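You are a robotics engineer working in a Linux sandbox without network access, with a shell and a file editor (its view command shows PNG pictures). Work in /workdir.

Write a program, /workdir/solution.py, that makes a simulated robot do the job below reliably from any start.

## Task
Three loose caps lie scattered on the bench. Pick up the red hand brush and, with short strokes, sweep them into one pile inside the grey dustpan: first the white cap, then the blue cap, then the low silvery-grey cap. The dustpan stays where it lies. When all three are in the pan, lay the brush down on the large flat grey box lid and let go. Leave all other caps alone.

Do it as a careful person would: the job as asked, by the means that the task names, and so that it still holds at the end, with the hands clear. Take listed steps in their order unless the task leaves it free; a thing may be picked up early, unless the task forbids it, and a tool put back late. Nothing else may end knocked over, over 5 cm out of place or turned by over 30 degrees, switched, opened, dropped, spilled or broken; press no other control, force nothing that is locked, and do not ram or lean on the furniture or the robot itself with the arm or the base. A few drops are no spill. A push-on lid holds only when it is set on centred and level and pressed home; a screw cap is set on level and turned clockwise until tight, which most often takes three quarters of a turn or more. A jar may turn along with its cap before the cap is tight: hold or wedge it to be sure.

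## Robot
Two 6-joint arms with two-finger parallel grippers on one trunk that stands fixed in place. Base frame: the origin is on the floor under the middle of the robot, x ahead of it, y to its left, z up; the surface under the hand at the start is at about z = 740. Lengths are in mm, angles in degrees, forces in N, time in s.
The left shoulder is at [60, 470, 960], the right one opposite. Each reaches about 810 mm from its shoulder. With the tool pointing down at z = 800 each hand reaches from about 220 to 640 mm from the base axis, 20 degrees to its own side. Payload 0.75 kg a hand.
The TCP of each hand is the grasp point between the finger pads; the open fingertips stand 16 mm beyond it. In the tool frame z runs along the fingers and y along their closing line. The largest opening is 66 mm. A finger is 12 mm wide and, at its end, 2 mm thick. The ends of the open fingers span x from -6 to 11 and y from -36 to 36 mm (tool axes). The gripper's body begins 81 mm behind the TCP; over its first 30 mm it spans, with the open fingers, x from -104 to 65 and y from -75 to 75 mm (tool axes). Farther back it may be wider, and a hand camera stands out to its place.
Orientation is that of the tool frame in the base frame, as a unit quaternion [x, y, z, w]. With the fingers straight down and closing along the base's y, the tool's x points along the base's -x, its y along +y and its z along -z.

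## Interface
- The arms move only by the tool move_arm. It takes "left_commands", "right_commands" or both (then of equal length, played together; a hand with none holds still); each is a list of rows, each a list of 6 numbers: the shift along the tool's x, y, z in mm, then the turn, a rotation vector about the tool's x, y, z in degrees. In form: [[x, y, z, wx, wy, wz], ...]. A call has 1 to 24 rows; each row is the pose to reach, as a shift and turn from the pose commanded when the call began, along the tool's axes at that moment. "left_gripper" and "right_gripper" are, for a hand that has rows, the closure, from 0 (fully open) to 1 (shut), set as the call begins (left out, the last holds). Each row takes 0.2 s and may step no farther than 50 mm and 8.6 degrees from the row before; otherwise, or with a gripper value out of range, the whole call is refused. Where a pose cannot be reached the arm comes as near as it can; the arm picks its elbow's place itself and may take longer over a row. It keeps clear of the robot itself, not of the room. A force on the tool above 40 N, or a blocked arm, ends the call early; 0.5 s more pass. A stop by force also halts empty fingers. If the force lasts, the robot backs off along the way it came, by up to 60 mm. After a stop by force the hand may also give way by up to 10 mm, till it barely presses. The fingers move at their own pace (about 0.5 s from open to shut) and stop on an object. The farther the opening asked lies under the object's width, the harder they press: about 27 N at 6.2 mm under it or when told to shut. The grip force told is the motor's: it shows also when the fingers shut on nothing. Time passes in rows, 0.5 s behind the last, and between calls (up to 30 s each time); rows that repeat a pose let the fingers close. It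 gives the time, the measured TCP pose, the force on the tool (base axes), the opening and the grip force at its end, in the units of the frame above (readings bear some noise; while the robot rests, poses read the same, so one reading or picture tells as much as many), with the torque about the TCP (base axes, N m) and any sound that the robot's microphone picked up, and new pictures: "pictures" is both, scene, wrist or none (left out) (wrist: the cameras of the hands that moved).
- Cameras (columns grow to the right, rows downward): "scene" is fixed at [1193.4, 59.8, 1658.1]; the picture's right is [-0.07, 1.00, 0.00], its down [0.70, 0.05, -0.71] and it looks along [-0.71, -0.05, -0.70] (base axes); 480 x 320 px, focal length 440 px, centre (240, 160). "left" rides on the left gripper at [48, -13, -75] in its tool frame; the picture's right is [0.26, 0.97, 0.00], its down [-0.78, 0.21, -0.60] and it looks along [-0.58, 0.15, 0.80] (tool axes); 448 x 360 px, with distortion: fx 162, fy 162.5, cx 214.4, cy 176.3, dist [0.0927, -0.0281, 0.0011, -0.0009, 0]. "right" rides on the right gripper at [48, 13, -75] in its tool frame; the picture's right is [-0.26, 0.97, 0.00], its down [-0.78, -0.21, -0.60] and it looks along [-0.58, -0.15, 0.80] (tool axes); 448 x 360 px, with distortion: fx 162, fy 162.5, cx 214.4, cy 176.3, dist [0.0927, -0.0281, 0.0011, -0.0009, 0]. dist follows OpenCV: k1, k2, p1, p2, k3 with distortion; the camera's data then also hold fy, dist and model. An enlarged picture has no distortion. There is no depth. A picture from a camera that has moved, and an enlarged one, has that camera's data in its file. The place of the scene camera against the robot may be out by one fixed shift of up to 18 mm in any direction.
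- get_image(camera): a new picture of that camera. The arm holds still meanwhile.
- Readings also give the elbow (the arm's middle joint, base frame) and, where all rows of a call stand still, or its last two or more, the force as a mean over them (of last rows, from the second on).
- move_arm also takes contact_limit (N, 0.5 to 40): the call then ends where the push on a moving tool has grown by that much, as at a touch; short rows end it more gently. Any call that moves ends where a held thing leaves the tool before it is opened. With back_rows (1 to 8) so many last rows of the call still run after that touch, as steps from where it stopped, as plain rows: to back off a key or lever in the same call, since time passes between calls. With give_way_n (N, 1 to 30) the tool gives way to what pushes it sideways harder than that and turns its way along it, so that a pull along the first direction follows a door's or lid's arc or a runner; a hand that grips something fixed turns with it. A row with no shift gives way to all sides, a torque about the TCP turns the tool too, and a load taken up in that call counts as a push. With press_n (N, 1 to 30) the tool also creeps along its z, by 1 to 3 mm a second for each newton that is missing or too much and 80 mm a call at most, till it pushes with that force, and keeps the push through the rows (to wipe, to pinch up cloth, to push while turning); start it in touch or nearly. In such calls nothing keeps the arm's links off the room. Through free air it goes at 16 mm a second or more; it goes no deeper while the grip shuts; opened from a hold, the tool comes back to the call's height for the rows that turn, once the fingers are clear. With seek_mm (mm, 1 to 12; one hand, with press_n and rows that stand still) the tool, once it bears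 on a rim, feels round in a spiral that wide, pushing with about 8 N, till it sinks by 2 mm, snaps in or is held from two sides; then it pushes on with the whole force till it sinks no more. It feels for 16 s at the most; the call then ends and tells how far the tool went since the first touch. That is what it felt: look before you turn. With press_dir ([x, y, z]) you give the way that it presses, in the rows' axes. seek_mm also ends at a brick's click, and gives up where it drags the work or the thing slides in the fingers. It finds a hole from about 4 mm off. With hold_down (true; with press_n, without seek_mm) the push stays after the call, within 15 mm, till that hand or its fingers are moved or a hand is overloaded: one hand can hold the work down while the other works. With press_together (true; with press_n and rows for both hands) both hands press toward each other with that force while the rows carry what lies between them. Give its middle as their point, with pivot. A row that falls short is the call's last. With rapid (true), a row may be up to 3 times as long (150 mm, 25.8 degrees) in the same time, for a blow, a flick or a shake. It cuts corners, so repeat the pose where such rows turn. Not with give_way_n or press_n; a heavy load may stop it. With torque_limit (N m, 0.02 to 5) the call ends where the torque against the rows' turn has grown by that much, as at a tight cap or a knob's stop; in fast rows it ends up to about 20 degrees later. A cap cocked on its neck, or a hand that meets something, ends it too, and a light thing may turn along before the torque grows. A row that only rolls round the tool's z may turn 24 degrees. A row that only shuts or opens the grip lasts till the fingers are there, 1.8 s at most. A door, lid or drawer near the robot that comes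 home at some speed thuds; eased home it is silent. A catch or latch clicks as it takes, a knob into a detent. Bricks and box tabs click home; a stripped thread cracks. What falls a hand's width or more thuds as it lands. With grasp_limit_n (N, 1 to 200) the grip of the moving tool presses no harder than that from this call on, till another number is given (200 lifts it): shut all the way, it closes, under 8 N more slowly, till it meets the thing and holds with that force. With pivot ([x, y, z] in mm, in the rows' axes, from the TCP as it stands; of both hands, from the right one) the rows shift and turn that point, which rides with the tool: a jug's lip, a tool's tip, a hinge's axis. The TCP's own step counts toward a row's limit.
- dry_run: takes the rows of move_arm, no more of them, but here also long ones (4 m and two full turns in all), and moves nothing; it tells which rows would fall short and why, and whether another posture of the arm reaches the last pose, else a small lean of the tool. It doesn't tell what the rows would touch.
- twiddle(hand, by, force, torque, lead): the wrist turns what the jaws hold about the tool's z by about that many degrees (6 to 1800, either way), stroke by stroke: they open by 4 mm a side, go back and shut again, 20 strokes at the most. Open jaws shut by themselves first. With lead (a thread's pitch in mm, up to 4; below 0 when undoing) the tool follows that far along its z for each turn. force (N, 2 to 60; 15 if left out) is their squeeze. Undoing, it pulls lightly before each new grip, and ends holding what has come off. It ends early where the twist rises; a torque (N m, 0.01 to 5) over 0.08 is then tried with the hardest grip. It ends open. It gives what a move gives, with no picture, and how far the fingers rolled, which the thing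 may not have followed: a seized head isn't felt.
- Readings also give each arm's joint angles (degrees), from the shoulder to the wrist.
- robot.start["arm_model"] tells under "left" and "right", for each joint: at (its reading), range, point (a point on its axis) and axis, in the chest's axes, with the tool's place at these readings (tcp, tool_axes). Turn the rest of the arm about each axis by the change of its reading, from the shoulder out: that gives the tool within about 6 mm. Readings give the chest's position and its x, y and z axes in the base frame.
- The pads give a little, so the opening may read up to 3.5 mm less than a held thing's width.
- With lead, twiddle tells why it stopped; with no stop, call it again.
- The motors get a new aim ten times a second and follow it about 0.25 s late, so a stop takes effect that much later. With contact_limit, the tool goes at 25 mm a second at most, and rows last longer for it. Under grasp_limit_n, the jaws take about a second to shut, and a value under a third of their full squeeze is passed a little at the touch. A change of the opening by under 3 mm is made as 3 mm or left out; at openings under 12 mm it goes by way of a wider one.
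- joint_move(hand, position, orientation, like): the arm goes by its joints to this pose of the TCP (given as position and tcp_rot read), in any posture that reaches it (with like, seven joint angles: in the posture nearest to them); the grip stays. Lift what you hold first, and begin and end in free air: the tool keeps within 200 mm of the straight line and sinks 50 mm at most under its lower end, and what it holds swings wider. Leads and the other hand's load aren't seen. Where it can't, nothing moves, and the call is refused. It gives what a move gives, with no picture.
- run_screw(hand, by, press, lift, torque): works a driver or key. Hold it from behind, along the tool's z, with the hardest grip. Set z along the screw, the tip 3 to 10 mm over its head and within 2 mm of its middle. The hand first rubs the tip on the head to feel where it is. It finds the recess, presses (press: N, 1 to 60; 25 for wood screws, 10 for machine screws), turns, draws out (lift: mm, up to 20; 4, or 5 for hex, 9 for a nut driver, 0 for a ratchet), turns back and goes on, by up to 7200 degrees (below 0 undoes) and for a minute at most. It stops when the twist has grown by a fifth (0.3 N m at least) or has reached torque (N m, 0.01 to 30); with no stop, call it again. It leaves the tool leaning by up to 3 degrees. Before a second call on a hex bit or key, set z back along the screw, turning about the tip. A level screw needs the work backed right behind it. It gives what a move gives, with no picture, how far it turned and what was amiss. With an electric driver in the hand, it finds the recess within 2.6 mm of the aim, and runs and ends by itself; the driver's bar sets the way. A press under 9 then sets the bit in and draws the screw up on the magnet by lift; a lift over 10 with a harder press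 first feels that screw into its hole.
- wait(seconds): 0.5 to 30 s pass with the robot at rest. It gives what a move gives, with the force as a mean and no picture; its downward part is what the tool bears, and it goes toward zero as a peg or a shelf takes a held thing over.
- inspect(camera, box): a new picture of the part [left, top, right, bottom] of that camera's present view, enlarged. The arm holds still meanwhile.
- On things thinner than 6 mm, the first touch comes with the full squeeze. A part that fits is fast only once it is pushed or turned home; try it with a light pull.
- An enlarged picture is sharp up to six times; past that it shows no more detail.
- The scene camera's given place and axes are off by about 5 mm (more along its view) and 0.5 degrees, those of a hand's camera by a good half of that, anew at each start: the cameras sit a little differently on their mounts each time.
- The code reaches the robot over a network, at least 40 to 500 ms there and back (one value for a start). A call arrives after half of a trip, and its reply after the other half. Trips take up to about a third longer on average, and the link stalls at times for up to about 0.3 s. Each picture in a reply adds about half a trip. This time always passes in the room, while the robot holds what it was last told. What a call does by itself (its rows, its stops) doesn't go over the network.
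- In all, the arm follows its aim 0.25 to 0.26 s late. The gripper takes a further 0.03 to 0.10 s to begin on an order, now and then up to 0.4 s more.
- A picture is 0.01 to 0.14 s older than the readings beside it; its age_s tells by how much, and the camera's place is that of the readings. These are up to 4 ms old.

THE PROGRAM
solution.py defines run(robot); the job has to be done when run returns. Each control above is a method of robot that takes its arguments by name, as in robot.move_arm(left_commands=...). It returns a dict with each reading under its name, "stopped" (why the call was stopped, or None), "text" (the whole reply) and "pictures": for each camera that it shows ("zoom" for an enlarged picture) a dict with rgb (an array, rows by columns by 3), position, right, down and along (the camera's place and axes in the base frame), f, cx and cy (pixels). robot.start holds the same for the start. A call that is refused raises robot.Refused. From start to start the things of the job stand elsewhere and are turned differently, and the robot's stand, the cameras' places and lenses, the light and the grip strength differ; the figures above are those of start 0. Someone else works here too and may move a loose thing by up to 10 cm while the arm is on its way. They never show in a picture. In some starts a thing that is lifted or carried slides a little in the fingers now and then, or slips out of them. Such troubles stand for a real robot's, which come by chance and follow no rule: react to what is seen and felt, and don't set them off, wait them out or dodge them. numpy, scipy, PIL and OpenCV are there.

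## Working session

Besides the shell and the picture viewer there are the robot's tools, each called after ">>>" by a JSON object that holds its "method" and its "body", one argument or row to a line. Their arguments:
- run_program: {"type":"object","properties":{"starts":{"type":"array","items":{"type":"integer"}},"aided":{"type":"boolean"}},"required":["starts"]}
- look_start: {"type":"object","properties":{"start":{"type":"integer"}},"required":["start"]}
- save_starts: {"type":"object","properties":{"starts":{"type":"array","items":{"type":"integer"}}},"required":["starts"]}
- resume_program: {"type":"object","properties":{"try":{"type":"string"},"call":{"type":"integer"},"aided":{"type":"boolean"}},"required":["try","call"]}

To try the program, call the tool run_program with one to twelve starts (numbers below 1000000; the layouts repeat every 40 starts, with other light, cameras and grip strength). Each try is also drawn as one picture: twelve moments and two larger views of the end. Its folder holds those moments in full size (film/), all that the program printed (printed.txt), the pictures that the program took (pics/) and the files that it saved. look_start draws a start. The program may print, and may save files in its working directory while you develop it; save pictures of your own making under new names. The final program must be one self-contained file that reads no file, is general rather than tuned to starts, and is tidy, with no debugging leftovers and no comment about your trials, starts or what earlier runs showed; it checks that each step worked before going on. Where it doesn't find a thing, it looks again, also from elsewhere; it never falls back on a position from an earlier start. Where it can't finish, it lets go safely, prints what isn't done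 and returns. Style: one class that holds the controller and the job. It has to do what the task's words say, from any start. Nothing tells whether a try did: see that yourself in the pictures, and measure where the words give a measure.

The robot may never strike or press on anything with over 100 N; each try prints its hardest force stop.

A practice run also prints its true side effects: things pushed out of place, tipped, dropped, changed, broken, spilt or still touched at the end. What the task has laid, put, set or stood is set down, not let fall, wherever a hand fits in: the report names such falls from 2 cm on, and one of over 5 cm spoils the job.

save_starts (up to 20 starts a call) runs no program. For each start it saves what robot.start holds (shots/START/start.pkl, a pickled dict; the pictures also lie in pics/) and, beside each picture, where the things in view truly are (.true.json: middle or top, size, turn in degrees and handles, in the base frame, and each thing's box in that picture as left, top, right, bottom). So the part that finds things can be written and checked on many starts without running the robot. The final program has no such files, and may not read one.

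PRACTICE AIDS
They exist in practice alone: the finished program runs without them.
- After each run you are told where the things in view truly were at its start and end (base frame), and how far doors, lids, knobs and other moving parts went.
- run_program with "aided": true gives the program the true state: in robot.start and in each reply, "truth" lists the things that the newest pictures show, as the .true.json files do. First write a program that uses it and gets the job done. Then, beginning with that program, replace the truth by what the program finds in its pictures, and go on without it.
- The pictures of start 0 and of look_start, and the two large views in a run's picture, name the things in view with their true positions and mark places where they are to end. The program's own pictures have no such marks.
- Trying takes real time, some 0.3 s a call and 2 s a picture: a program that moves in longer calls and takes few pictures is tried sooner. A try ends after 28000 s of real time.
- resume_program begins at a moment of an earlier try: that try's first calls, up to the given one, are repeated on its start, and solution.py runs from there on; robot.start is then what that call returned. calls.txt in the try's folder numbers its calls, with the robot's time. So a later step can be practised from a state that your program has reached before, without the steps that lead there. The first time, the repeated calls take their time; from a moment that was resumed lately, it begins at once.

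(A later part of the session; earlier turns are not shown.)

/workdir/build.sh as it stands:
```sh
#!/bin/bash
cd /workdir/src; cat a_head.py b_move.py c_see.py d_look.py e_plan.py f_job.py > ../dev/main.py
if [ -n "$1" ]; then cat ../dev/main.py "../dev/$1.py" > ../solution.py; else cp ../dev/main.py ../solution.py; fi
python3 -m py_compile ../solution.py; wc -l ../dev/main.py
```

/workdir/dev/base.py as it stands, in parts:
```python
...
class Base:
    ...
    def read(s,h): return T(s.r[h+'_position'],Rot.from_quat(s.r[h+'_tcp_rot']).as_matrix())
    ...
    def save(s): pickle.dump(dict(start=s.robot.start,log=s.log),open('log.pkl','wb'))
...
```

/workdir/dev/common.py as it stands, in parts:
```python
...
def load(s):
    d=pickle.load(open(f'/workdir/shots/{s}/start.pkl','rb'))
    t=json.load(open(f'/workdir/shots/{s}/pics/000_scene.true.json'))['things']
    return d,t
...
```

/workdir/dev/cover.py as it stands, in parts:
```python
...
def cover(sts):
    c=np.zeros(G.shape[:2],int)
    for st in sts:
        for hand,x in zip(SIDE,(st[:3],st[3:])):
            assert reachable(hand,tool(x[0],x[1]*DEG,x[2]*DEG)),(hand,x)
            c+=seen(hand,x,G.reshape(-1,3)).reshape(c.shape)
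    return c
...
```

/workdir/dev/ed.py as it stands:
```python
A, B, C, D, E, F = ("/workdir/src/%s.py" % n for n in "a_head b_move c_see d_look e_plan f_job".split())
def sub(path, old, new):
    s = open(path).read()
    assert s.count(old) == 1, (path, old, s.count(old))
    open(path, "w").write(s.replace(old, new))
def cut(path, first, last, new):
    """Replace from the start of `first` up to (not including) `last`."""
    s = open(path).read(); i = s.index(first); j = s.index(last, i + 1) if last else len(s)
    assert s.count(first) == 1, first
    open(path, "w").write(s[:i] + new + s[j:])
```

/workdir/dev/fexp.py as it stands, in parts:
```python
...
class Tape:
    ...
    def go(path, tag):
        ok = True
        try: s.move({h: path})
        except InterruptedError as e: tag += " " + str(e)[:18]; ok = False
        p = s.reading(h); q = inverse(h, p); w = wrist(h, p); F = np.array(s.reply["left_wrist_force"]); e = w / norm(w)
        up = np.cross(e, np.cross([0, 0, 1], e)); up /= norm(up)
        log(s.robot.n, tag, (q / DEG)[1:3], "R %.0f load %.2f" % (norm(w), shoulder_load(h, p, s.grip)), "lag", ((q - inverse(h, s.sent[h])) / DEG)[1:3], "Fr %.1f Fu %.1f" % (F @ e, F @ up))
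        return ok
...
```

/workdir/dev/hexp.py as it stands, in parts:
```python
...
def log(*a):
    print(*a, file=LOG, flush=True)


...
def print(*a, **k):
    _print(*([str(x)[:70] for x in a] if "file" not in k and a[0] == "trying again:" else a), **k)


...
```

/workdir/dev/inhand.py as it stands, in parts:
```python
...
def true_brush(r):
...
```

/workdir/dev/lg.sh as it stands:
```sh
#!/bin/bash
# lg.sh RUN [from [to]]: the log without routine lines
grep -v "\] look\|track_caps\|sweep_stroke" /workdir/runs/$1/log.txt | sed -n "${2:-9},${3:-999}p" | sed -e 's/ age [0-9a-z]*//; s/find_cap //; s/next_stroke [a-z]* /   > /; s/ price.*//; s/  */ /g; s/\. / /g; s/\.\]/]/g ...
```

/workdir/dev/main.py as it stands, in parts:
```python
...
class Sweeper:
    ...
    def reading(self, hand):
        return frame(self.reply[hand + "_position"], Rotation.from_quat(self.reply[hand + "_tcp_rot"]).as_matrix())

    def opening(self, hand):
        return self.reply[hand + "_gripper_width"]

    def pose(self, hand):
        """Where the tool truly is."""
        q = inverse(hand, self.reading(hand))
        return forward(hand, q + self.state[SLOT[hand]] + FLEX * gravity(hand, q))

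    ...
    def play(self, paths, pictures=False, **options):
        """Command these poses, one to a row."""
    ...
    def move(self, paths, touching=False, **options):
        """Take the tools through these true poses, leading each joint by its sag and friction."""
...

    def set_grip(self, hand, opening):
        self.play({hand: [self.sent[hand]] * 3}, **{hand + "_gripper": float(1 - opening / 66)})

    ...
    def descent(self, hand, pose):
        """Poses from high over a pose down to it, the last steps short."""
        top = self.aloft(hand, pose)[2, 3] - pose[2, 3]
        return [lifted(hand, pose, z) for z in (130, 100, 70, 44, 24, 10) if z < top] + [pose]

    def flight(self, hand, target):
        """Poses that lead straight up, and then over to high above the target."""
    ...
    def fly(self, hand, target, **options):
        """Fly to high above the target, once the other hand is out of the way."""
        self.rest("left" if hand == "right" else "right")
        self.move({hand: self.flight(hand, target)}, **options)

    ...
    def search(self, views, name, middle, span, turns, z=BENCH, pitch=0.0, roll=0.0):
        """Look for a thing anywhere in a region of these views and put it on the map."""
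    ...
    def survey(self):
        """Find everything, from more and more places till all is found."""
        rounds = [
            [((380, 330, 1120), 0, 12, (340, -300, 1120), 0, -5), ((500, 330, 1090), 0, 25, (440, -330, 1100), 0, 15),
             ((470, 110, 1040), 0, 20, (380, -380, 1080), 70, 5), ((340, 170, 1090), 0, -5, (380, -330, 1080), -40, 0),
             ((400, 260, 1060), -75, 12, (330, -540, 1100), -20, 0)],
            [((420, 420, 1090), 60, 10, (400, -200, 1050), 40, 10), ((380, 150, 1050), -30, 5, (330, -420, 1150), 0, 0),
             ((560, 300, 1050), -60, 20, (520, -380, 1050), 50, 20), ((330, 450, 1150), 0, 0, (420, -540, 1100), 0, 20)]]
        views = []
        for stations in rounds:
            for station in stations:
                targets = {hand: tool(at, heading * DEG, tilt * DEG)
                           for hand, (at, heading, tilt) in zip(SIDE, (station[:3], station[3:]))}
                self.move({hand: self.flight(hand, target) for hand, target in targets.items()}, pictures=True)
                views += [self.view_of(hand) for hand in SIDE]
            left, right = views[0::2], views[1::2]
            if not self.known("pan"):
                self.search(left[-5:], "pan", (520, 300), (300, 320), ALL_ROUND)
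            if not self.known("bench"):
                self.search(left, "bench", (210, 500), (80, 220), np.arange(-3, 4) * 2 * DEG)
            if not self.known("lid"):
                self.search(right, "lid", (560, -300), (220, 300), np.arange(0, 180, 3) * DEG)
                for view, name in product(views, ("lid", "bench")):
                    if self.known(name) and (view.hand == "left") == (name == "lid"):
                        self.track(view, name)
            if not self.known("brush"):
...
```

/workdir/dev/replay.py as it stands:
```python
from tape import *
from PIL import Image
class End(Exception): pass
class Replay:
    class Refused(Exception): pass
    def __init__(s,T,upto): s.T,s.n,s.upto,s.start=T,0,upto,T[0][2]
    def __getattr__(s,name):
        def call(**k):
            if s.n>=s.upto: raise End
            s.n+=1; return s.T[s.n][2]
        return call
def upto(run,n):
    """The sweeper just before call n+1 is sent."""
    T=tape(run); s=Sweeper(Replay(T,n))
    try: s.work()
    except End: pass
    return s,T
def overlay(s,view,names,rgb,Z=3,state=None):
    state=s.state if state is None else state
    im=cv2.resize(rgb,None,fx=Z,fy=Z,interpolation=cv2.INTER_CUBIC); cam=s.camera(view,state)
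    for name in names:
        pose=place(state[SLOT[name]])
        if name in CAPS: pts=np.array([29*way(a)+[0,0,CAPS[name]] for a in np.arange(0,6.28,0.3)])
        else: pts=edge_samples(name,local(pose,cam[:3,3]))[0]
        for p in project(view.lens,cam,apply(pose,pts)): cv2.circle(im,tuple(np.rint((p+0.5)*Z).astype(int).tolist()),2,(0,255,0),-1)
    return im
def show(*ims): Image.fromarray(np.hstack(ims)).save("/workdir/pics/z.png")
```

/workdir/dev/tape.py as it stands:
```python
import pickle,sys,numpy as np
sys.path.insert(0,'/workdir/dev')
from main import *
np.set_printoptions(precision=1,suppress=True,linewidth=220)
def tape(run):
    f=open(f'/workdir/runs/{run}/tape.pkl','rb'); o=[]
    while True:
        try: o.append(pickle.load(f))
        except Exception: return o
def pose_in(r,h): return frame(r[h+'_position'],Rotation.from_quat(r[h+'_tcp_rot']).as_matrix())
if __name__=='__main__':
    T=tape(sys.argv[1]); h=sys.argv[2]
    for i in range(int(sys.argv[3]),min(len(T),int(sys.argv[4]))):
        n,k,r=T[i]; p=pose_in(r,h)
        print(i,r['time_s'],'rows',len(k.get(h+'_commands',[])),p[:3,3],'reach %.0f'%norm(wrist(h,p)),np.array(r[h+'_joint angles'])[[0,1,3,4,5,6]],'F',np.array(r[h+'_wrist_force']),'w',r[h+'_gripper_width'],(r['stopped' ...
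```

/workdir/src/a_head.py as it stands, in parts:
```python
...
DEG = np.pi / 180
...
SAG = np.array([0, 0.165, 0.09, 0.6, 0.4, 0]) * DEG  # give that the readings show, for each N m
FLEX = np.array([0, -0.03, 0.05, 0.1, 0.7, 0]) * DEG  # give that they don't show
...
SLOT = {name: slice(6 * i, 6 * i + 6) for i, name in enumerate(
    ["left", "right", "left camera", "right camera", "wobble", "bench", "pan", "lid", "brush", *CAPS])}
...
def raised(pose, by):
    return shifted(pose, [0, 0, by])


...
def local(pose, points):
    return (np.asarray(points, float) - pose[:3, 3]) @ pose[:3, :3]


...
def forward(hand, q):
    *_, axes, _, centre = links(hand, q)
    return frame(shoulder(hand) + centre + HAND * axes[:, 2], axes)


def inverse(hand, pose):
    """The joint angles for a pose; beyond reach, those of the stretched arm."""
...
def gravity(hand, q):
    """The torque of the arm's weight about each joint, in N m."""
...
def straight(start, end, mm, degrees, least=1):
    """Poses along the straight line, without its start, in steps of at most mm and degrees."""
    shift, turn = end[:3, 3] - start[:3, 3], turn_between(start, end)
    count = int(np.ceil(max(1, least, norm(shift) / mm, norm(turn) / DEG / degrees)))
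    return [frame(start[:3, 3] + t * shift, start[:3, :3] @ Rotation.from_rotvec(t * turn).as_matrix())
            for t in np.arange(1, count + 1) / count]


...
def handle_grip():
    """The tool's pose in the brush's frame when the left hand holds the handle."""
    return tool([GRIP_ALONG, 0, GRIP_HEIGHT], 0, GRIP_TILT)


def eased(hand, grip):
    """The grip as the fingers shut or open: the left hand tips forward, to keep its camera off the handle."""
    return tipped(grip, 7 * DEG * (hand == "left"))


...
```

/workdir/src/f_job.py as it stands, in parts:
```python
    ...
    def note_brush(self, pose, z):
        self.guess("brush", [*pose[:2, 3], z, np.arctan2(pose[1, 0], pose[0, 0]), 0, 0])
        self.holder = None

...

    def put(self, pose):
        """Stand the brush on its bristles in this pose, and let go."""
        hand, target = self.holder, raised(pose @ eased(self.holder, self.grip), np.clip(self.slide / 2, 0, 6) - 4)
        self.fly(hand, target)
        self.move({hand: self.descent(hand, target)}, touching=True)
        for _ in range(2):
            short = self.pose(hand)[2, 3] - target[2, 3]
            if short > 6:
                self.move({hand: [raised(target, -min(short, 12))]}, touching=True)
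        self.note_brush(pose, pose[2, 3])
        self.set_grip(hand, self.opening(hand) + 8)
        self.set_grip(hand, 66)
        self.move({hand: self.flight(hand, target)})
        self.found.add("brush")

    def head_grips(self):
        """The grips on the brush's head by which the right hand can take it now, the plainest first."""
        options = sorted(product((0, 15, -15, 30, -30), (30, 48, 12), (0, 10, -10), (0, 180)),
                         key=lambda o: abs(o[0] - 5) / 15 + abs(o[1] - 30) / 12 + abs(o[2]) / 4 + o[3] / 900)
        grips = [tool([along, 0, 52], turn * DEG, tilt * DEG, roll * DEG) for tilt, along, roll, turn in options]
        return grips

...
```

```bash
cd /workdir/dev; python3 - <<'E'
from ed import *
cut(D,'''        rounds = [
''','''        views = []
''','''        rounds = [
            [((380, 330, 1120), 0, 12, (340, -300, 1120), 0, -5), ((500, 330, 1090), 0, 25, (440, -330, 1100), 0, 15),
             ((470, 110, 1040), 0, 20, (380, -380, 1080), 70, 5), ((280, 130, 1100), 0, -10, (380, -280, 1000), 90, 20),
             ((340, 170, 1090), 0, -5, (430, -280, 1000), 90, 30), ((430, 130, 1000), -90, 30, (380, -330, 1080), -40, 0),
             ((400, 260, 1060), -75, 12, (330, -540, 1100), -20, 0)],
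            [((420, 420, 1090), 60, 10, (400, -200, 1050), 40, 10), ((380, 150, 1050), -30, 5, (330, -420, 1150), 0, 0),
             ((280, 90, 1050), -20, -10, (430, -330, 1000), 75, 25), ((560, 300, 1050), -60, 20, (520, -380, 1050), 50, 20),
             ((330, 450, 1150), 0, 0, (420, -540, 1100), 0, 20)]]
''')
sub(D,'self.search(left[-5:], "pan"','self.search(left[-len(stations):], "pan"')
cut(F,'''    def put(self, pose):''','''    def head_grips''','''    def put(self, pose):
        """Stand the brush on its bristles in this pose, and let go."""
        hand = self.holder
        target = raised(pose @ eased(hand, self.grip), np.clip(self.slide / 2, 0, 6) - (4 if hand == "left" else 1))
        self.fly(hand, target)
        self.move({hand: self.descent(hand, target)}, touching=True)
        for depth in (6, 12):
            height = self.pose(hand)[2, 3]
            if height - target[2, 3] < 6:
                break
            self.move({hand: [raised(target, -depth)]}, touching=True)
            if height - self.pose(hand)[2, 3] < 2:
                break
        self.relax(hand)
        self.note_brush(pose, pose[2, 3])
        self.set_grip(hand, self.opening(hand) + 8)
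        self.set_grip(hand, 66)
        self.move({hand: self.flight(hand, target)})
        self.found.add("brush")

''')
sub(B if False else A,'''    def set_grip(self''','''    def relax(self, hand):
        """Take the strain out of the arm, so that it stays where it is when the fingers let go."""
        q = inverse(hand, self.reading(hand))
        self.play({hand: straight(self.sent[hand], forward(hand, q - SAG * gravity(hand, q)), 12, 3)})

    def set_grip(self''') if 'def set_grip' in open(A).read() else sub(B,'''    def set_grip(self''','''    def relax(self, hand):
        """Take the strain out of the arm, so that it stays where it is when the fingers let go."""
        q = inverse(hand, self.reading(hand))
        self.play({hand: straight(self.sent[hand], forward(hand, q - SAG * gravity(hand, q)), 12, 3)})

    def set_grip(self''')
E
cd ..; ./build.sh dbg; cd dev; python3 - <<'E'
from cover import *
for st in [((280, 90, 1050), -20, -10, (430, -330, 1000), 75, 25)]: cover([st])
E
```

```text
1474 ../dev/main.py
```

>>> {"method": "run_program", "body": {
  "starts": [121,122,126,128,129,131,132,133,134,136,139,140],
  "aided": true
}}

```text
start 121: the program ran to its end; ended at 535 s after 148 calls; force stops 0; side effects: none; picture: runs/039_start121/film.png
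truly, at the start (base frame, mm): hand brush middle [344.0, -335.0, 779.0], turned 6.0 degrees; ribbed cap middle [593.0, -17.0, 753.0], turned -41.0 degrees; dustpan middle [631.0, 334.0, 772.0], turned 136.0 degrees; ribbed cap middle [430.0, -25.0, 753.0], turned 61.0 degrees; short-shot cap middle [343.0, 98.0, 748.0], turned 144.0 degrees; packing box lid middle [640.0, -290.0, 749.0], turned -90.0 degrees; left bench drawer middle [383.0, 150.0, 616.0], slid to 0.0 (shut 0.0, open 360.0)
truly, at the end (base frame, mm): hand brush middle [630.0, -294.0, 797.0], turned -119.0 degrees; ribbed cap middle [619.0, 336.0, 757.0], turned -62.0 degrees; dustpan middle [643.0, 326.0, 772.0], turned 138.0 degrees; ribbed cap middle [564.0, 353.0, 757.0], turned 70.0 degrees; short-shot cap middle [605.0, 392.0, 753.0], turned -161.0 degrees; packing box lid middle [640.0, -290.0, 749.0], turned -90.0 degrees; marker pen middle [540.0, -650.0, 749.0], turned -70.0 degrees
truly, parts that move: left bench drawer slides from 0 (shut) to 360 (open) mm: 0 at the start, 0 to 0 on the way, 0 at the end; right bench drawer slides from 0 (shut) to 360 (open) mm: 0 at the start, 0 to 0 on the way, 0 at the end; mould cleaner spray button slides from 0 (shut) to 3 (open) mm: -0 at the start, -0 to -0 on the way, -0 at the end
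calls 148 swept 3 laid True wall 438

start 122: the program ran to its end; ended at 149 s after 50 calls; force stops 0; side effects: none; picture: runs/039_start122/film.png
truly, at the start (base frame, mm): hand brush middle [279.0, -293.0, 779.0], turned 63.0 degrees; ribbed cap middle [568.0, -47.0, 753.0], turned 175.0 degrees; dustpan middle [627.0, 219.0, 772.0], turned 151.0 degrees; ribbed cap middle [390.0, -55.0, 753.0], turned -3.0 degrees; short-shot cap middle [231.0, 39.0, 748.0], turned -165.0 degrees; packing box lid middle [555.0, -273.0, 749.0], turned -88.0 degrees; left bench drawer middle [333.0, 100.0, 616.0], slid to 0.0 (shut 0.0, open 360.0)
truly, at the end (base frame, mm): hand brush middle [392.0, 253.0, 770.0], turned -92.0 degrees; ribbed cap middle [564.0, -39.0, 753.0], turned -176.0 degrees; dustpan middle [627.0, 219.0, 772.0], turned 151.0 degrees; ribbed cap middle [390.0, -55.0, 753.0], turned -3.0 degrees; short-shot cap middle [231.0, 39.0, 748.0], turned -165.0 degrees; packing box lid middle [555.0, -273.0, 749.0], turned -88.0 degrees; marker pen middle [490.0, -700.0, 749.0], turned -70.0 degrees
truly, parts that move: left bench drawer slides from 0 (shut) to 360 (open) mm: 0 at the start, 0 to 0 on the way, 0 at the end; right bench drawer slides from 0 (shut) to 360 (open) mm: 0 at the start, 0 to 0 on the way, 0 at the end; mould cleaner spray button slides from 0 (shut) to 3 (open) mm: -0 at the start, -0 to -0 on the way, -0 at the end
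trying again: the brush isn't where it was
stopping: the brush lies on its side or back; not done: the white cap isn't in the pan, the blue cap isn't in the pan, the grey cap isn't in the pan, the brush isn't on the lid
calls 50 swept 0 laid False wall 131

start 126: the program ran to its end; ended at 700 s after 239 calls; force stops 0; side effects: none; picture: runs/039_start126/film.png
truly, at the start (base frame, mm): hand brush middle [322.0, -199.0, 779.0], turned 41.0 degrees; ribbed cap middle [607.0, 80.0, 753.0], turned -39.0 degrees; dustpan middle [538.0, 385.0, 772.0], turned -23.0 degrees; ribbed cap middle [462.0, 77.0, 753.0], turned -147.0 degrees; short-shot cap middle [256.0, 123.0, 748.0], turned -10.0 degrees; packing box lid middle [597.0, -276.0, 749.0], turned -81.0 degrees; right bench drawer middle [383.0, -350.0, 616.0], slid to 0.0 (shut 0.0, open 360.0)
truly, at the end (base frame, mm): hand brush middle [589.0, -271.0, 797.0], turned 114.0 degrees; ribbed cap middle [556.0, 396.0, 757.0], turned -51.0 degrees; dustpan middle [517.0, 398.0, 772.0], turned -23.0 degrees; ribbed cap middle [534.0, 335.0, 757.0], turned -114.0 degrees; short-shot cap middle [589.0, 345.0, 753.0], turned -9.0 degrees; packing box lid middle [597.0, -276.0, 749.0], turned -81.0 degrees; marker pen middle [540.0, -600.0, 749.0], turned -70.0 degrees
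truly, parts that move: right bench drawer slides from 0 (shut) to 360 (open) mm: 0 at the start, 0 to 0 on the way, 0 at the end; left bench drawer slides from 0 (shut) to 360 (open) mm: 0 at the start, 0 to 0 on the way, 0 at the end; mould cleaner spray button slides from 0 (shut) to 3 (open) mm: -0 at the start, -0 to -0 on the way, -0 at the end; mould release spray button slides from 0 (shut) to 3 (open) mm: -0 at the start, -0 to -0 on the way, -0 at the end; rust guard spray button slides from 0 (shut) to 3 (open) mm: -0 at the start, -0 to -0 on the way, -0 at the end
trying again: the brush isn't where it was
calls 239 swept 3 laid True wall 570

start 128: the program ran to its end; ended at 303 s after 97 calls; force stops 0; side effects: none; picture: runs/039_start128/film.png
truly, at the start (base frame, mm): hand brush middle [288.0, -254.0, 779.0], turned -80.0 degrees; ribbed cap middle [618.0, 60.0, 753.0], turned -141.0 degrees; dustpan middle [520.0, 330.0, 772.0], turned -120.0 degrees; ribbed cap middle [354.0, 56.0, 753.0], turned -39.0 degrees; short-shot cap middle [249.0, 148.0, 748.0], turned -145.0 degrees; packing box lid middle [537.0, -287.0, 749.0], turned -89.0 degrees
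truly, at the end (base frame, mm): hand brush middle [532.0, -282.0, 797.0], turned 109.0 degrees; ribbed cap middle [494.0, 305.0, 757.0], turned -152.0 degrees; dustpan middle [520.0, 330.0, 772.0], turned -120.0 degrees; ribbed cap middle [540.0, 253.0, 757.0], turned -72.0 degrees; short-shot cap middle [484.0, 246.0, 753.0], turned -177.0 degrees; packing box lid middle [537.0, -287.0, 749.0], turned -89.0 degrees; marker pen middle [440.0, -600.0, 749.0], turned -70.0 degrees; sponge middle [540.0, -590.0, 756.0]
truly, parts that move: mould release spray button slides from 0 (shut) to 3 (open) mm: -0 at the start, -0 to -0 on the way, -0 at the end; mould cleaner spray button slides from 0 (shut) to 3 (open) mm: -0 at the start, -0 to -0 on the way, -0 at the end; rust guard spray button slides from 0 (shut) to 3 (open) mm: -0 at the start, -0 to -0 on the way, -0 at the end
calls 97 swept 3 laid True wall 253

start 129: the program ran to its end; ended at 460 s after 139 calls; force stops 0; side effects: none; picture: runs/039_start129/film.png
truly, at the start (base frame, mm): hand brush middle [307.0, -247.0, 779.0], turned 63.0 degrees; ribbed cap middle [596.0, -68.0, 753.0], turned -67.0 degrees; dustpan middle [627.0, 233.0, 772.0], turned 171.0 degrees; ribbed cap middle [411.0, -36.0, 753.0], turned -29.0 degrees; short-shot cap middle [246.0, 30.0, 748.0], turned -53.0 degrees; packing box lid middle [590.0, -340.0, 749.0], turned -90.0 degrees
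truly, at the end (base frame, mm): hand brush middle [584.0, -335.0, 797.0], turned 106.0 degrees; ribbed cap middle [605.0, 248.0, 757.0], turned -70.0 degrees; dustpan middle [635.0, 233.0, 772.0], turned 171.0 degrees; ribbed cap middle [574.0, 183.0, 757.0], turned -29.0 degrees; short-shot cap middle [537.0, 226.0, 753.0], turned -58.0 degrees; packing box lid middle [590.0, -340.0, 749.0], turned -90.0 degrees; marker pen middle [490.0, -700.0, 749.0], turned -70.0 degrees
truly, parts that move: mould cleaner spray button slides from 0 (shut) to 3 (open) mm: -0 at the start, -0 to -0 on the way, -0 at the end; mould release spray button slides from 0 (shut) to 3 (open) mm: -0 at the start, -0 to -0 on the way, -0 at the end; power off button slides from 0 (shut) to 3 (open) mm: -0 at the start, -0 to -0 on the way, -0 at the end
calls 139 swept 3 laid True wall 394

start 131: the program ran to its end; ended at 384 s after 119 calls; force stops 0; side effects: none; picture: runs/039_start131/film.png
truly, at the start (base frame, mm): hand brush middle [297.0, -315.0, 779.0], turned 58.0 degrees; ribbed cap middle [551.0, -90.0, 753.0], turned -48.0 degrees; dustpan middle [575.0, 255.0, 772.0], turned -81.0 degrees; ribbed cap middle [350.0, -40.0, 753.0], turned -90.0 degrees; short-shot cap middle [252.0, 51.0, 748.0], turned 11.0 degrees; packing box lid middle [540.0, -340.0, 749.0], turned -90.0 degrees
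truly, at the end (base frame, mm): hand brush middle [536.0, -333.0, 797.0], turned 106.0 degrees; ribbed cap middle [586.0, 231.0, 757.0], turned -54.0 degrees; dustpan middle [575.0, 256.0, 772.0], turned -81.0 degrees; ribbed cap middle [576.0, 175.0, 757.0], turned -88.0 degrees; short-shot cap middle [633.0, 178.0, 753.0], turned 13.0 degrees; packing box lid middle [540.0, -340.0, 749.0], turned -90.0 degrees; marker pen middle [440.0, -700.0, 749.0], turned -70.0 degrees; sponge middle [540.0, -690.0, 756.0]
truly, parts that move: mould cleaner spray button slides from 0 (shut) to 3 (open) mm: -0 at the start, -0 to -0 on the way, -0 at the end; rust guard spray button slides from 0 (shut) to 3 (open) mm: -0 at the start, -0 to -0 on the way, -0 at the end; power off button slides from 0 (shut) to 3 (open) mm: -0 at the start, -0 to -0 on the way, -0 at the end
calls 119 swept 3 laid True wall 320

start 132: the program ran to its end; ended at 323 s after 110 calls; force stops 0; side effects: none; picture: runs/039_start132/film.png
truly, at the start (base frame, mm): hand brush middle [280.0, -231.0, 779.0], turned 87.0 degrees; ribbed cap middle [572.0, -49.0, 753.0], turned -113.0 degrees; dustpan middle [599.0, 289.0, 772.0], turned -129.0 degrees; ribbed cap middle [397.0, 16.0, 753.0], turned 35.0 degrees; short-shot cap middle [298.0, 108.0, 748.0], turned -88.0 degrees; packing box lid middle [557.0, -312.0, 749.0], turned -88.0 degrees
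truly, at the end (base frame, mm): hand brush middle [553.0, -306.0, 797.0], turned 109.0 degrees; ribbed cap middle [577.0, 266.0, 757.0], turned -107.0 degrees; dustpan middle [599.0, 289.0, 772.0], turned -129.0 degrees; ribbed cap middle [605.0, 209.0, 757.0], turned 18.0 degrees; short-shot cap middle [548.0, 212.0, 753.0], turned -102.0 degrees; packing box lid middle [557.0, -312.0, 749.0], turned -88.0 degrees; marker pen middle [490.0, -650.0, 749.0], turned -70.0 degrees; sponge middle [590.0, -640.0, 756.0]
truly, parts that move: right bench drawer slides from 0 (shut) to 360 (open) mm: 0 at the start, 0 to 0 on the way, 0 at the end; mould cleaner spray button slides from 0 (shut) to 3 (open) mm: -0 at the start, -0 to -0 on the way, -0 at the end; rust guard spray button slides from 0 (shut) to 3 (open) mm: -0 at the start, -0 to -0 on the way, -0 at the end
calls 110 swept 3 laid True wall 286

start 133: the program ran to its end; ended at 518 s after 167 calls; force stops 0; side effects: none; picture: runs/039_start133/film.png
truly, at the start (base frame, mm): hand brush middle [305.0, -335.0, 779.0], turned 44.0 degrees; ribbed cap middle [558.0, -62.0, 753.0], turned 141.0 degrees; dustpan middle [657.0, 264.0, 772.0], turned 101.0 degrees; ribbed cap middle [381.0, 7.0, 753.0], turned -102.0 degrees; short-shot cap middle [278.0, 104.0, 748.0], turned -67.0 degrees; packing box lid middle [565.0, -340.0, 749.0], turned -90.0 degrees; left bench drawer middle [333.0, 150.0, 616.0], slid to 0.0 (shut 0.0, open 360.0)
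truly, at the end (base frame, mm): hand brush middle [563.0, -336.0, 797.0], turned 106.0 degrees; ribbed cap middle [664.0, 261.0, 756.0], turned 152.0 degrees; dustpan middle [662.0, 253.0, 772.0], turned 102.0 degrees; ribbed cap middle [622.0, 300.0, 757.0], turned -110.0 degrees; short-shot cap middle [672.0, 327.0, 752.0], turned -48.0 degrees; packing box lid middle [565.0, -340.0, 749.0], turned -90.0 degrees; marker pen middle [490.0, -650.0, 749.0], turned -70.0 degrees; sponge middle [590.0, -640.0, 756.0]
truly, parts that move: left bench drawer slides from 0 (shut) to 360 (open) mm: 0 at the start, 0 to 0 on the way, 0 at the end; right bench drawer slides from 0 (shut) to 360 (open) mm: 0 at the start, 0 to 0 on the way, 0 at the end; mould cleaner spray button slides from 0 (shut) to 3 (open) mm: -0 at the start, -0 to -0 on the way, -0 at the end; rust guard spray button slides from 0 (shut) to 3 (open) mm: -0 at the start, -0 to -0 on the way, -0 at the end
calls 167 swept 3 laid True wall 454

start 134: the program ran to its end; ended at 505 s after 136 calls; force stops 0; side effects: none; picture: runs/039_start134/film.png
truly, at the start (base frame, mm): hand brush middle [468.0, -232.0, 779.0], turned 86.0 degrees; ribbed cap middle [704.0, 195.0, 753.0], turned -165.0 degrees; dustpan middle [620.0, 456.0, 772.0], turned 170.0 degrees; ribbed cap middle [450.0, 160.0, 753.0], turned -90.0 degrees; short-shot cap middle [271.0, 232.0, 748.0], turned -119.0 degrees; packing box lid middle [640.0, -140.0, 749.0], turned -90.0 degrees
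truly, at the end (base frame, mm): hand brush middle [634.0, -141.0, 797.0], turned -119.0 degrees; ribbed cap middle [600.0, 460.0, 757.0], turned -163.0 degrees; dustpan middle [623.0, 456.0, 772.0], turned 171.0 degrees; ribbed cap middle [582.0, 388.0, 757.0], turned -94.0 degrees; short-shot cap middle [549.0, 435.0, 752.0], turned -107.0 degrees; packing box lid middle [640.0, -140.0, 749.0], turned -90.0 degrees; marker pen middle [540.0, -500.0, 749.0], turned -70.0 degrees
truly, parts that move: right bench drawer slides from 0 (shut) to 360 (open) mm: 0 at the start, 0 to 0 on the way, 0 at the end; mould release spray button slides from 0 (shut) to 3 (open) mm: -0 at the start, -0 to -0 on the way, -0 at the end; mould cleaner spray button slides from 0 (shut) to 3 (open) mm: -0 at the start, -0 to -0 on the way, -0 at the end; left bench drawer slides from 0 (shut) to 360 (open) mm: 0 at the start, 0 to 0 on the way, 0 at the end; power off button slides from 0 (shut) to 3 (open) mm: -0 at the start, -0 to -0 on the way, -0 at the end
calls 136 swept 3 laid True wall 411

start 136: the program ran to its end; ended at 365 s after 114 calls; force stops 0; side effects: none; picture: runs/039_start136/film.png
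truly, at the start (base frame, mm): hand brush middle [307.0, -410.0, 779.0], turned 82.0 degrees; ribbed cap middle [571.0, -78.0, 753.0], turned 91.0 degrees; dustpan middle [655.0, 259.0, 772.0], turned -171.0 degrees; ribbed cap middle [383.0, -41.0, 753.0], turned -110.0 degrees; short-shot cap middle [253.0, 49.0, 748.0], turned 157.0 degrees; packing box lid middle [557.0, -316.0, 749.0], turned 93.0 degrees; left bench drawer middle [333.0, 100.0, 616.0], slid to 0.0 (shut 0.0, open 360.0)
truly, at the end (base frame, mm): hand brush middle [555.0, -312.0, 797.0], turned 108.0 degrees; ribbed cap middle [624.0, 254.0, 757.0], turned 92.0 degrees; dustpan middle [657.0, 260.0, 772.0], turned -170.0 degrees; ribbed cap middle [606.0, 194.0, 757.0], turned -139.0 degrees; short-shot cap middle [566.0, 235.0, 753.0], turned 165.0 degrees; packing box lid middle [557.0, -316.0, 749.0], turned 93.0 degrees; marker pen middle [490.0, -700.0, 749.0], turned -70.0 degrees
truly, parts that move: left bench drawer slides from 0 (shut) to 360 (open) mm: 0 at the start, 0 to 0 on the way, 0 at the end; mould cleaner spray button slides from 0 (shut) to 3 (open) mm: -0 at the start, -0 to -0 on the way, -0 at the end; right bench drawer slides from 0 (shut) to 360 (open) mm: 0 at the start, 0 to 0 on the way, 0 at the end; mould release spray button slides from 0 (shut) to 3 (open) mm: -0 at the start, -0 to -0 on the way, -0 at the end
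calls 114 swept 3 laid True wall 307

start 139: the program ran to its end; ended at 422 s after 131 calls; force stops 0; side effects: none; picture: runs/039_start139/film.png
truly, at the start (base frame, mm): hand brush middle [307.0, -340.0, 779.0], turned 63.0 degrees; ribbed cap middle [592.0, -39.0, 753.0], turned -86.0 degrees; dustpan middle [634.0, 249.0, 772.0], turned 161.0 degrees; ribbed cap middle [384.0, -22.0, 753.0], turned 124.0 degrees; short-shot cap middle [275.0, 93.0, 748.0], turned 25.0 degrees; packing box lid middle [590.0, -290.0, 749.0], turned -90.0 degrees
truly, at the end (base frame, mm): hand brush middle [587.0, -281.0, 797.0], turned 106.0 degrees; ribbed cap middle [614.0, 268.0, 757.0], turned -98.0 degrees; dustpan middle [642.0, 248.0, 772.0], turned 162.0 degrees; ribbed cap middle [572.0, 214.0, 757.0], turned 119.0 degrees; short-shot cap middle [557.0, 269.0, 753.0], turned 43.0 degrees; packing box lid middle [590.0, -290.0, 749.0], turned -90.0 degrees; marker pen middle [490.0, -650.0, 749.0], turned -70.0 degrees; sponge middle [590.0, -640.0, 756.0]
truly, parts that move: mould cleaner spray button slides from 0 (shut) to 3 (open) mm: -0 at the start, -0 to -0 on the way, -0 at the end; mould release spray button slides from 0 (shut) to 3 (open) mm: -0 at the start, -0 to -0 on the way, -0 at the end; power off button slides from 0 (shut) to 3 (open) mm: -0 at the start, -0 to -0 on the way, -0 at the end
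calls 131 swept 3 laid True wall 360

start 140: the program ran to its end; ended at 347 s after 110 calls; force stops 0; side effects: none; picture: runs/039_start140/film.png
truly, at the start (base frame, mm): hand brush middle [267.0, -291.0, 779.0], turned 79.0 degrees; ribbed cap middle [559.0, 12.0, 753.0], turned -63.0 degrees; dustpan middle [484.0, 256.0, 772.0], turned -82.0 degrees; ribbed cap middle [361.0, 12.0, 753.0], turned -98.0 degrees; short-shot cap middle [276.0, 103.0, 748.0], turned -24.0 degrees; packing box lid middle [504.0, -228.0, 749.0], turned 103.0 degrees
truly, at the end (base frame, mm): hand brush middle [503.0, -225.0, 797.0], turned 118.0 degrees; ribbed cap middle [483.0, 231.0, 757.0], turned -51.0 degrees; dustpan middle [484.0, 257.0, 772.0], turned -82.0 degrees; ribbed cap middle [454.0, 182.0, 757.0], turned -137.0 degrees; short-shot cap middle [511.0, 176.0, 753.0], turned 53.0 degrees; packing box lid middle [504.0, -228.0, 749.0], turned 103.0 degrees; marker pen middle [440.0, -650.0, 749.0], turned -70.0 degrees; sponge middle [540.0, -640.0, 756.0]
truly, parts that move: mould cleaner spray button slides from 0 (shut) to 3 (open) mm: -0 at the start, -0 to -0 on the way, -0 at the end; mould release spray button slides from 0 (shut) to 3 (open) mm: -0 at the start, -0 to -0 on the way, -0 at the end
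calls 110 swept 3 laid True wall 293
```

```bash
cd /workdir; dev/lg.sh 039_start122 10 40; echo; dev/lg.sh 039_start126 10 200 | grep -v "^ *\[.*\] > " | grep -i "put\|take\|check\|brush" ; for n in 121 129 133 134; do echo $n; grep -c "put brush" runs/039_start$n/log.txt; done
```

```text
 offs [-1 -0.1 -0.2 3.3 -0.1 1.4 -0.2 -0.2 -0.2 1.4 -0.2 -0.9]
[9 38s] check_brush right True brush[ 279 -295]/63/r0/z-0 e[ 0 -2]/0.2
[13 46s] take right w 35.6 tip []
[19 59s] put brush[ 320 -140]/-90/r0/z0 e[5 3]/0.0
[21 67s] check_brush left True brush[ 316 -145]/-91/r0/z-0 e[ 1 -2]/-0.9
[25 75s] take left w 21.5 tip [np.int64(216)]
[26 79s] white[568 -47] e[0 0] pan[478 305]/-29 e[1 3]/-0.3 slide 0.0 w 21.5
[26 79s] > at [ 250.5 -263 ] dir -179 turn -150 L 35.0 hold [ -1 120 25 -28] 
[29 90s] white[537 -54] e[ 0 -3] pan[478 305]/-29 e[1 3]/-0.3 slide -0.25 w 21.5 OFF along -3 side 7
[29 90s] > at [ 226.6 -284.7] dir 173 turn -158 L 20.0 hold [ -1 120 25 -28] 
[32 101s] white[521 -58] e[ 0 -7] pan[478 305]/-29 e[1 3]/-0.3 slide -0.5 w 21.6 OFF along -5 side 5
[32 101s] > at [ 214.7 -295.7] dir 16 turn 45 L 50.0 hold [ 1 120 25 0] 
[35 110s] white[566 -41] e[ 2 -2] pan[478 305]/-29 e[1 3]/-0.3 slide -0.5 w 21.8 OFF along -2 side 4
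[37 116s] find_pan pan[477 304]/-30 e[0 2]/-0.6
[38 119s] white[566 -44] e[ 2 -5] pan[478 304]/-30 e[1 2]/-0.6 slide 7.75 w 21.7
[46 134s] put brush[340 260]/-105/r0/z0 e[-52 7]/-13.0
[47 138s] check_brush left False brush[340 260]/-105/r0/z0 e[-52 7]/-13.0
[47 138s] take raised the brush isn't where it was
[49 142s] search_brush [(-26, 90), (11, -90), (92, 180)]
[49 142s] find_brush brush[392 252]/-92/r180/z69 e[ 0 -1]/-0.4

[9 40s] check_brush right True brush[ 313 -194]/41/r0/z-1 e[-9 5]/0.2
[13 49s] take right w 34.0 tip []
[19 60s] put brush[400 -40]/0/r0/z0 e[-11 8]/1.0
[22 72s] check_brush left True brush[403 -42]/1/r0/z3 e[-8 6]/1.5
[27 84s] take left w 21.6 tip [np.int64(204)]
[54 163s] put brush[340 220]/90/r0/z0 e[ -2 -35]/-1.0
[55 165s] check_brush left False brush[338 253]/91/r0/z0 e[-4 -2]/-0.4
[55 165s] take raised the brush isn't where it was
[57 171s] search_brush [(93, 0)]
[57 171s] find_brush brush[338 256]/91/r0/z-0 e[-4 1]/0.2
[58 174s] check_brush left True brush[336 257]/92/r0/z-0 e[-6 2]/0.9
[62 183s] take left w 21.6 tip [np.int64(206)]
[104 306s] put brush[440 80]/45/r0/z0 e[-3 2]/1.0
[105 310s] check_brush left True brush[438 82]/46/r0/z0 e[-5 4]/1.9
[109 319s] take left w 21.6 tip [np.int64(210)]
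[128 365s] put brush[440 80]/45/r0/z0 e[-6 -5]/0.0
[129 370s] check_brush left True brush[442 87]/46/r0/z-0 e[-4 2]/1.3
[133 378s] take left w 21.6 tip [np.int64(208)]
[177 523s] put brush[400 100]/45/r0/z0 e[-5 -2]/1.0
[178 527s] check_brush left True brush[405 101]/44/r0/z6 e[ 0 -1]/0.5
[182 537s] take left w 21.6 tip [np.int64(211)]
[209 612s] put brush[340 160]/90/r0/z0 e[0 0]/0.0
[210 614s] check_brush left True brush[338 160]/89/r0/z1 e[-2 0]/-0.9
[214 624s] take left w 21.6 tip [np.int64(210)]
[220 641s] put brush[400 -20]/0/r0/z0 e[-2 -2]/1.0
[224 658s] check_brush right True brush[395 -14]/-2/r0/z-0 e[-7 4]/-0.6
[228 669s] take right w 33.2 tip []
[234 683s] put brush[ 593 -272]/114/r0/z18 e[ 4 -1]/0.4
[237 692s] search_brush [(110, 0), (22, 90), (-8, -90)]
[237 692s] find_brush brush[ 587 -269]/114/r0/z18 e[-2 2]/-0.2
121
3
129
3
133
3
134
3
```

```bash
cd /workdir/dev; python3 inhand.py 039_start122 left 24 47;  python3 tape.py 039_start122 left 39 47; python3 inhand.py 039_start126 left 46 55
```

```text
24 72s brush [ 313.3 -143.   740. ] pitch roll [-0. -1.] | in hand ypr [ 2.  -7.4 -1.2] grip at [-40.8   0.6  60.2] w 21.5 
25 75s brush [ 308.5 -129.3  859.2] pitch roll [5.5 2.3] | in hand ypr [ 0.9 -2.7  2.3] grip at [-43.5   1.2  59.7] w 21.5 pic
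26 79s brush [611.1 120.6 846. ] pitch roll [-1.4 -1.4] | in hand ypr [ 1.9 -2.3 -1.1] grip at [-43.1  -1.5  58.9] w 21.5 pic
27 83s brush [601.   75.9 900.3] pitch roll [23.1 31. ] | in hand ypr [ 1.1 -2.6  0.1] grip at [-45.4   2.1  59.1] w 21.5 
28 87s brush [570.   61.9 800.3] pitch roll [23.1 31. ] | in hand ypr [ 0.9 -2.3 -0.5] grip at [-45.1   2.7  59.1] w 21.5 
29 90s brush [597.4 112.4 880.8] pitch roll [11.6  0. ] | in hand ypr [ 0.6 -2.5 -0.3] grip at [-44.5  -0.7  59.2] w 21.5 pic
30 93s brush [581.9  65.  898.8] pitch roll [25.4 31. ] | in hand ypr [ 0.2 -0.3 -0.1] grip at [-46.8   1.6  62.4] w 21.5 
31 96s brush [568.7  50.1 796.3] pitch roll [22.9 31.2] | in hand ypr [-0.  -2.8  0.4] grip at [-45.    2.5  62. ] w 21.5 
32 101s brush [559.5 116.6 849. ] pitch roll [ 0.1 -1. ] | in hand ypr [ 0.1 -0.3 -1.4] grip at [-45.1  -1.8  61.5] w 21.6 pic
33 104s brush [411.2  54.  904.7] pitch roll [28.5  0.1] | in hand ypr [-0.4 -0.5  0.6] grip at [-46.5   0.2  62.1] w 21.6 
34 107s brush [494.9  43.1 797.6] pitch roll [24.8  1.8] | in hand ypr [-0.6 -3.9  2.4] grip at [-45.1   0.9  63.6] w 21.5 
35 110s brush [630.1 114.9 872.2] pitch roll [14.4 -0. ] | in hand ypr [-0.4  0.6  0.3] grip at [-46.8  -0.5  64.5] w 21.8 pic
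36 116s brush [572.  433.1 876.3] pitch roll [14.8 -0.1] | in hand ypr [-0.8  0.6  0.4] grip at [-47.1  -2.7  63.3] w 21.6 
37 116s brush [559.2 463.9 875.2] pitch roll [14.4 -0. ] | in hand ypr [-0.1  0.5  0.3] grip at [-45.8  -2.4  63.4] w 21.6 pic
38 119s brush [648.3 112.9 837.1] pitch roll [ 4.9 -0. ] | in hand ypr [0.1 4.6 0.1] grip at [-45.6  -0.8  70.4] w 21.7 pic
39 124s brush [343.9 279.8 841.9] pitch roll [17.8 -1.9] | in hand ypr [-0.1 11.  -2. ] grip at [-46.8  -1.4  79. ] w 21.6 
40 126s brush [353.5 258.9 740.1] pitch roll [0.8 3.6] | in hand ypr [-0.4 -5.4  0.9] grip at [-43.4   1.4  79.1] w 21.6 
41 127s brush [355.1 254.9 739.2] pitch roll [-5.1 -1.8] | in hand ypr [  1.5 -11.3  -5.6] grip at [-40.8  -2.4  80.2] w 21.5 
42 128s brush [338.4 239.6 734.2] pitch roll [-19.3  -0.5] | in hand ypr [ -0.1 -25.9  -1.6] grip at [-38.4   0.4  79.8] w 21.4 
43 129s brush [339.4 239.4 735.3] pitch roll [-19.6  -0.6] | in hand ypr [  0.  -26.1  -1.7] grip at [-38.    0.2  79.1] w 21.6 
44 131s brush [392.2 250.7 808.9] pitch roll [  3.4 179.6] | in hand ypr [ 11.9  -2.8 177.3] grip at [-45.1  38.3  14.8] w 29.6 
45 132s brush [392.2 250.7 808.9] pitch roll [  3.4 179.6] | in hand ypr [ 12.   -2.8 177.1] grip at [-44.9  37.9  14.5] w 65.6 
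46 134s brush [392.2 250.7 808.9] pitch roll [  3.4 179.6] | in hand ypr [ 12.5  -2.9 177.8] grip at [-53.1  41.9 -52.5] w 65.6 
39 124.2 rows 20 [346.2 301.7 924.2] reach 354 [  12.7    2.5  119.9   33.8   65.2 -112.9] F [13.8 -3.7 -6. ] w 21.6 
40 126.2 rows 7 [352.3 301.1 813.5] reach 325 [  11.7   18.1  126.3   46.1   47.3 -133.2] F [-3.6  6.6 31.5] w 21.6 
41 127.3 rows 2 [357.  301.5 809.3] reach 326 [  11.5   18.9  126.1   47.2   46.2 -134.7] F [-3.1  5.3 30. ] w 21.5 
42 128.3 rows 2 [346.8 300.2 791. ] reach 325 [  12.3   22.   126.2   47.    45.7 -134.9] F [-0.3  6.7 19.8] w 21.4 
43 129.4 rows 2 [347.2 299.8 791.2] reach 326 [  12.4   22.   126.2   47.2   45.6 -134.9] F [-5.2  2.6  2.2] w 21.6 
44 131.0 rows 3 [347.  298.2 791.2] reach 326 [  12.7   22.   126.1   47.2   45.6 -134.6] F [-3.7  2.4  0.2] w 29.6 
45 132.5 rows 3 [347.4 297.9 791.5] reach 326 [  12.7   22.   126.1   47.3   45.6 -134.9] F [-4.8  0.8  1.1] w 65.6 
46 134.1 rows 5 [346.2 303.6 858.2] reach 333 [  12.    11.1  124.5   39.    55.2 -123.2] F [11.7 -4.4 -5.7] w 65.6 
46 150s brush [524.5 285.1 832. ] pitch roll [ 1.5 -0. ] | in hand ypr [0.  1.3 0.6] grip at [-47.4   2.4  77.7] w 21.6 pic
47 152s brush [342.  214.8 845.4] pitch roll [7.7 0. ] | in hand ypr [0.  1.1 0.2] grip at [-47.8   0.5  78.1] w 21.6 
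48 154s brush [345.3 225.  740.1] pitch roll [-3.  -0.4] | in hand ypr [ -0.1 -10.1   1. ] grip at [-47.2   1.4  78.2] w 21.8 
49 155s brush [347.8 225.1 741.2] pitch roll [-6.  -1.1] | in hand ypr [ -0.5 -14.    1.1] grip at [-46.5   1.1  77.5] w 21.6 
50 156s brush [350.1 224.7 742.6] pitch roll [-10.   -1.4] | in hand ypr [ -0.2 -18.9   1. ] grip at [-44.8   1.6  77.1] w 21.8 
51 158s brush [325.1 217.4 748.3] pitch roll [16.7 28.9] | in hand ypr [-5.2  8.9 31.1] grip at [-57.1  -2.5  43.5] w 21.6 
52 159s brush [342.7 255.  740. ] pitch roll [ 0. -1.] | in hand ypr [ 2.3 -8.3  0.7] grip at [-85.8  -0.9  64.9] w 29.6 
53 161s brush [342. 255. 740.] pitch roll [-0.   0.1] | in hand ypr [ 2.4 -8.4  1.6] grip at [-85.8   0.2  65. ] w 65.6 
54 163s brush [342. 255. 740.] pitch roll [-0.   0.1] | in hand ypr [ 1.5 -6.8  0.4] grip at [-76.6   1.  124. ] w 65.6 
```

```bash
cd /workdir/dev; cat > slides.py <<'E'
from inhand import *
import glob,os
def rows(run):
    T=tape(run); last=T[-1][2]["state"]; o=[]
    for i in range(1,len(T)):
        r=T[i][2]
        if r.get("holder")!="left" or "left" not in r["pictures"] or r["left_gripper_width"]<8: continue
        t=true_brush(r)
        if t is None: continue
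        q=inverse("left",pose_in(r,"left")); p=forward("left",q+last[SLOT["left"]]+FLEX*gravity("left",q)); rel=handle_grip()@np.linalg.inv(p)@t[0]
        e=Rotation.from_matrix(rel[:3,:3]).as_euler("ZYX")/DEG
        pic=r["pictures"]["left"]; colour=np.log(cv2.GaussianBlur(pic["rgb"].astype(np.float32),(0,0),0.7)+15)
        red=np.clip((colour[...,0]-colour[...,1:].max(-1)-0.1)/0.6,0,1); m=int(pic["cx"]-0.5)
        rr=(red[150:260,m-40:m+5]>0.25).sum(1,keepdims=True)>=4
        row=150+np.argmin(np.append(cv2.morphologyEx(np.uint8(rr),cv2.MORPH_CLOSE,np.ones((17,1))),0))
        o.append(Record(i=i,t=r["time_s"],g=local(t[0],p[:3,3]),e=e,row=row,rgb=pic["rgb"],red=red,cx=pic["cx"],cy=pic["cy"],w=r["left_gripper_width"]))
    return o
if __name__=="__main__":
    D={}
    for run in sorted(glob.glob("/workdir/runs/039_*")):
        run=os.path.basename(run); D[run]=o=rows(run)
        print(run,"z %.0f..%.0f"%(min(x.g[2] for x in o),max(x.g[2] for x in o)),"pitch %.0f..%.0f"%(min(x.e[1] for x in o),max(x.e[1] for x in o)),"row",min(x.row for x in o),max(x.row for x in o))
    for x in D["039_start126"]: print("%.0fs z%.0f p%.0f r%d"%(x.t,x.g[2],x.e[1],x.row),end=" | ")
    pickle.dump(D,open("slides.pkl","wb"))
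E
OMP_NUM_THREADS=1 python3 slides.py; python3 - <<'E'
import sys; sys.path.insert(0,'/workdir/dev')
from replay import *
D=pickle.load(open('/workdir/dev/slides.pkl','rb'))
o=D["039_start122"]; p=D["039_start126"]
sel=[o[1],o[4],o[-1],p[1],p[6],p[7]]
print([(round(x.g[2]),round(x.e[1]),x.row) for x in sel])
Image.fromarray(np.vstack([np.hstack([x.rgb for x in sel[:3]]),np.hstack([x.rgb for x in sel[3:]])])).save('/workdir/pics/z.png')
E
```

```text
039_start121 z 58..63 pitch -8..-4 row 198 214
039_start122 z 59..70 pitch -3..5 row 196 220
039_start126 z 57..78 pitch -8..6 row 184 214
039_start128 z 55..59 pitch -5..1 row 194 210
039_start129 z 59..65 pitch 0..3 row 193 213
039_start131 z 60..65 pitch -8..-6 row 208 260
039_start132 z 57..62 pitch -6..-1 row 198 217
039_start133 z 60..64 pitch -7..-4 row 204 227
039_start134 z 61..65 pitch -10..-5 row 199 217
039_start136 z 55..59 pitch -2..1 row 194 260
039_start139 z 57..61 pitch -9..-1 row 202 217
039_start140 z 56..61 pitch -9..-1 row 201 215
84s z64 p-1 r204 | 87s z62 p-2 r199 | 106s z64 p3 r191 | 118s z66 p4 r186 | 129s z76 p-1 r190 | 139s z75 p1 r189 | 150s z78 p1 r185 | 183s z62 p-5 r206 | 185s z62 p-5 r203 | 195s z61 p1 r197 | 205s z61 p-1 r200 | 208s z64 p2 r193 | 221s z72 p-8 r207 | 232s z70 p-2 r197 | 244s z70 p-6 r205 | 255s z72 p-6 r203 | 266s z71 p-7 r206 | 274s z71 p-7 r206 | 284s z72 p1 r188 | 294s z73 p6 r184 | 319s z66 p-6 r210 | 332s z61 p1 r198 | 344s z68 p4 r186 | 354s z72 p5 r184 | 378s z61 p-2 r208 | 394s z57 p-3 r206 | 406s z63 p-3 r202 | 413s z63 p-2 r202 | 425s z62 p1 r203 | 436s z63 p2 r214 | 446s z63 p-3 r205 | 457s z63 p-5 r206 | 469s z62 p-5 r206 | 480s z61 p-1 r199 | 491s z65 p-7 r209 | 500s z65 p1 r193 | 511s z65 p1 r195 | 537s z66 p-7 r211 | 548s z62 p-6 r208 | 558s z62 p-1 r201 | 572s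 z62 p-3 r203 | 575s z62 p-2 r203 | 577s z61 p-3 r203 | 579s z61 p-3 r203 | 591s z62 p-2 r202 | 594s z62 p-2 r203 | 596s z61 p-2 r203 | 598s z62 p2 r195 | 602s z64 p1 r193 | 624s z62 p-7 r210 | [(59, -2, np.int64(219)), (65, 1, np.int64(218)), (70, 5, np.int64(196)), (62, -2, np.int64(199)), (78, 1, np.int64(185)), (62, -5, np.int64(206))]
```

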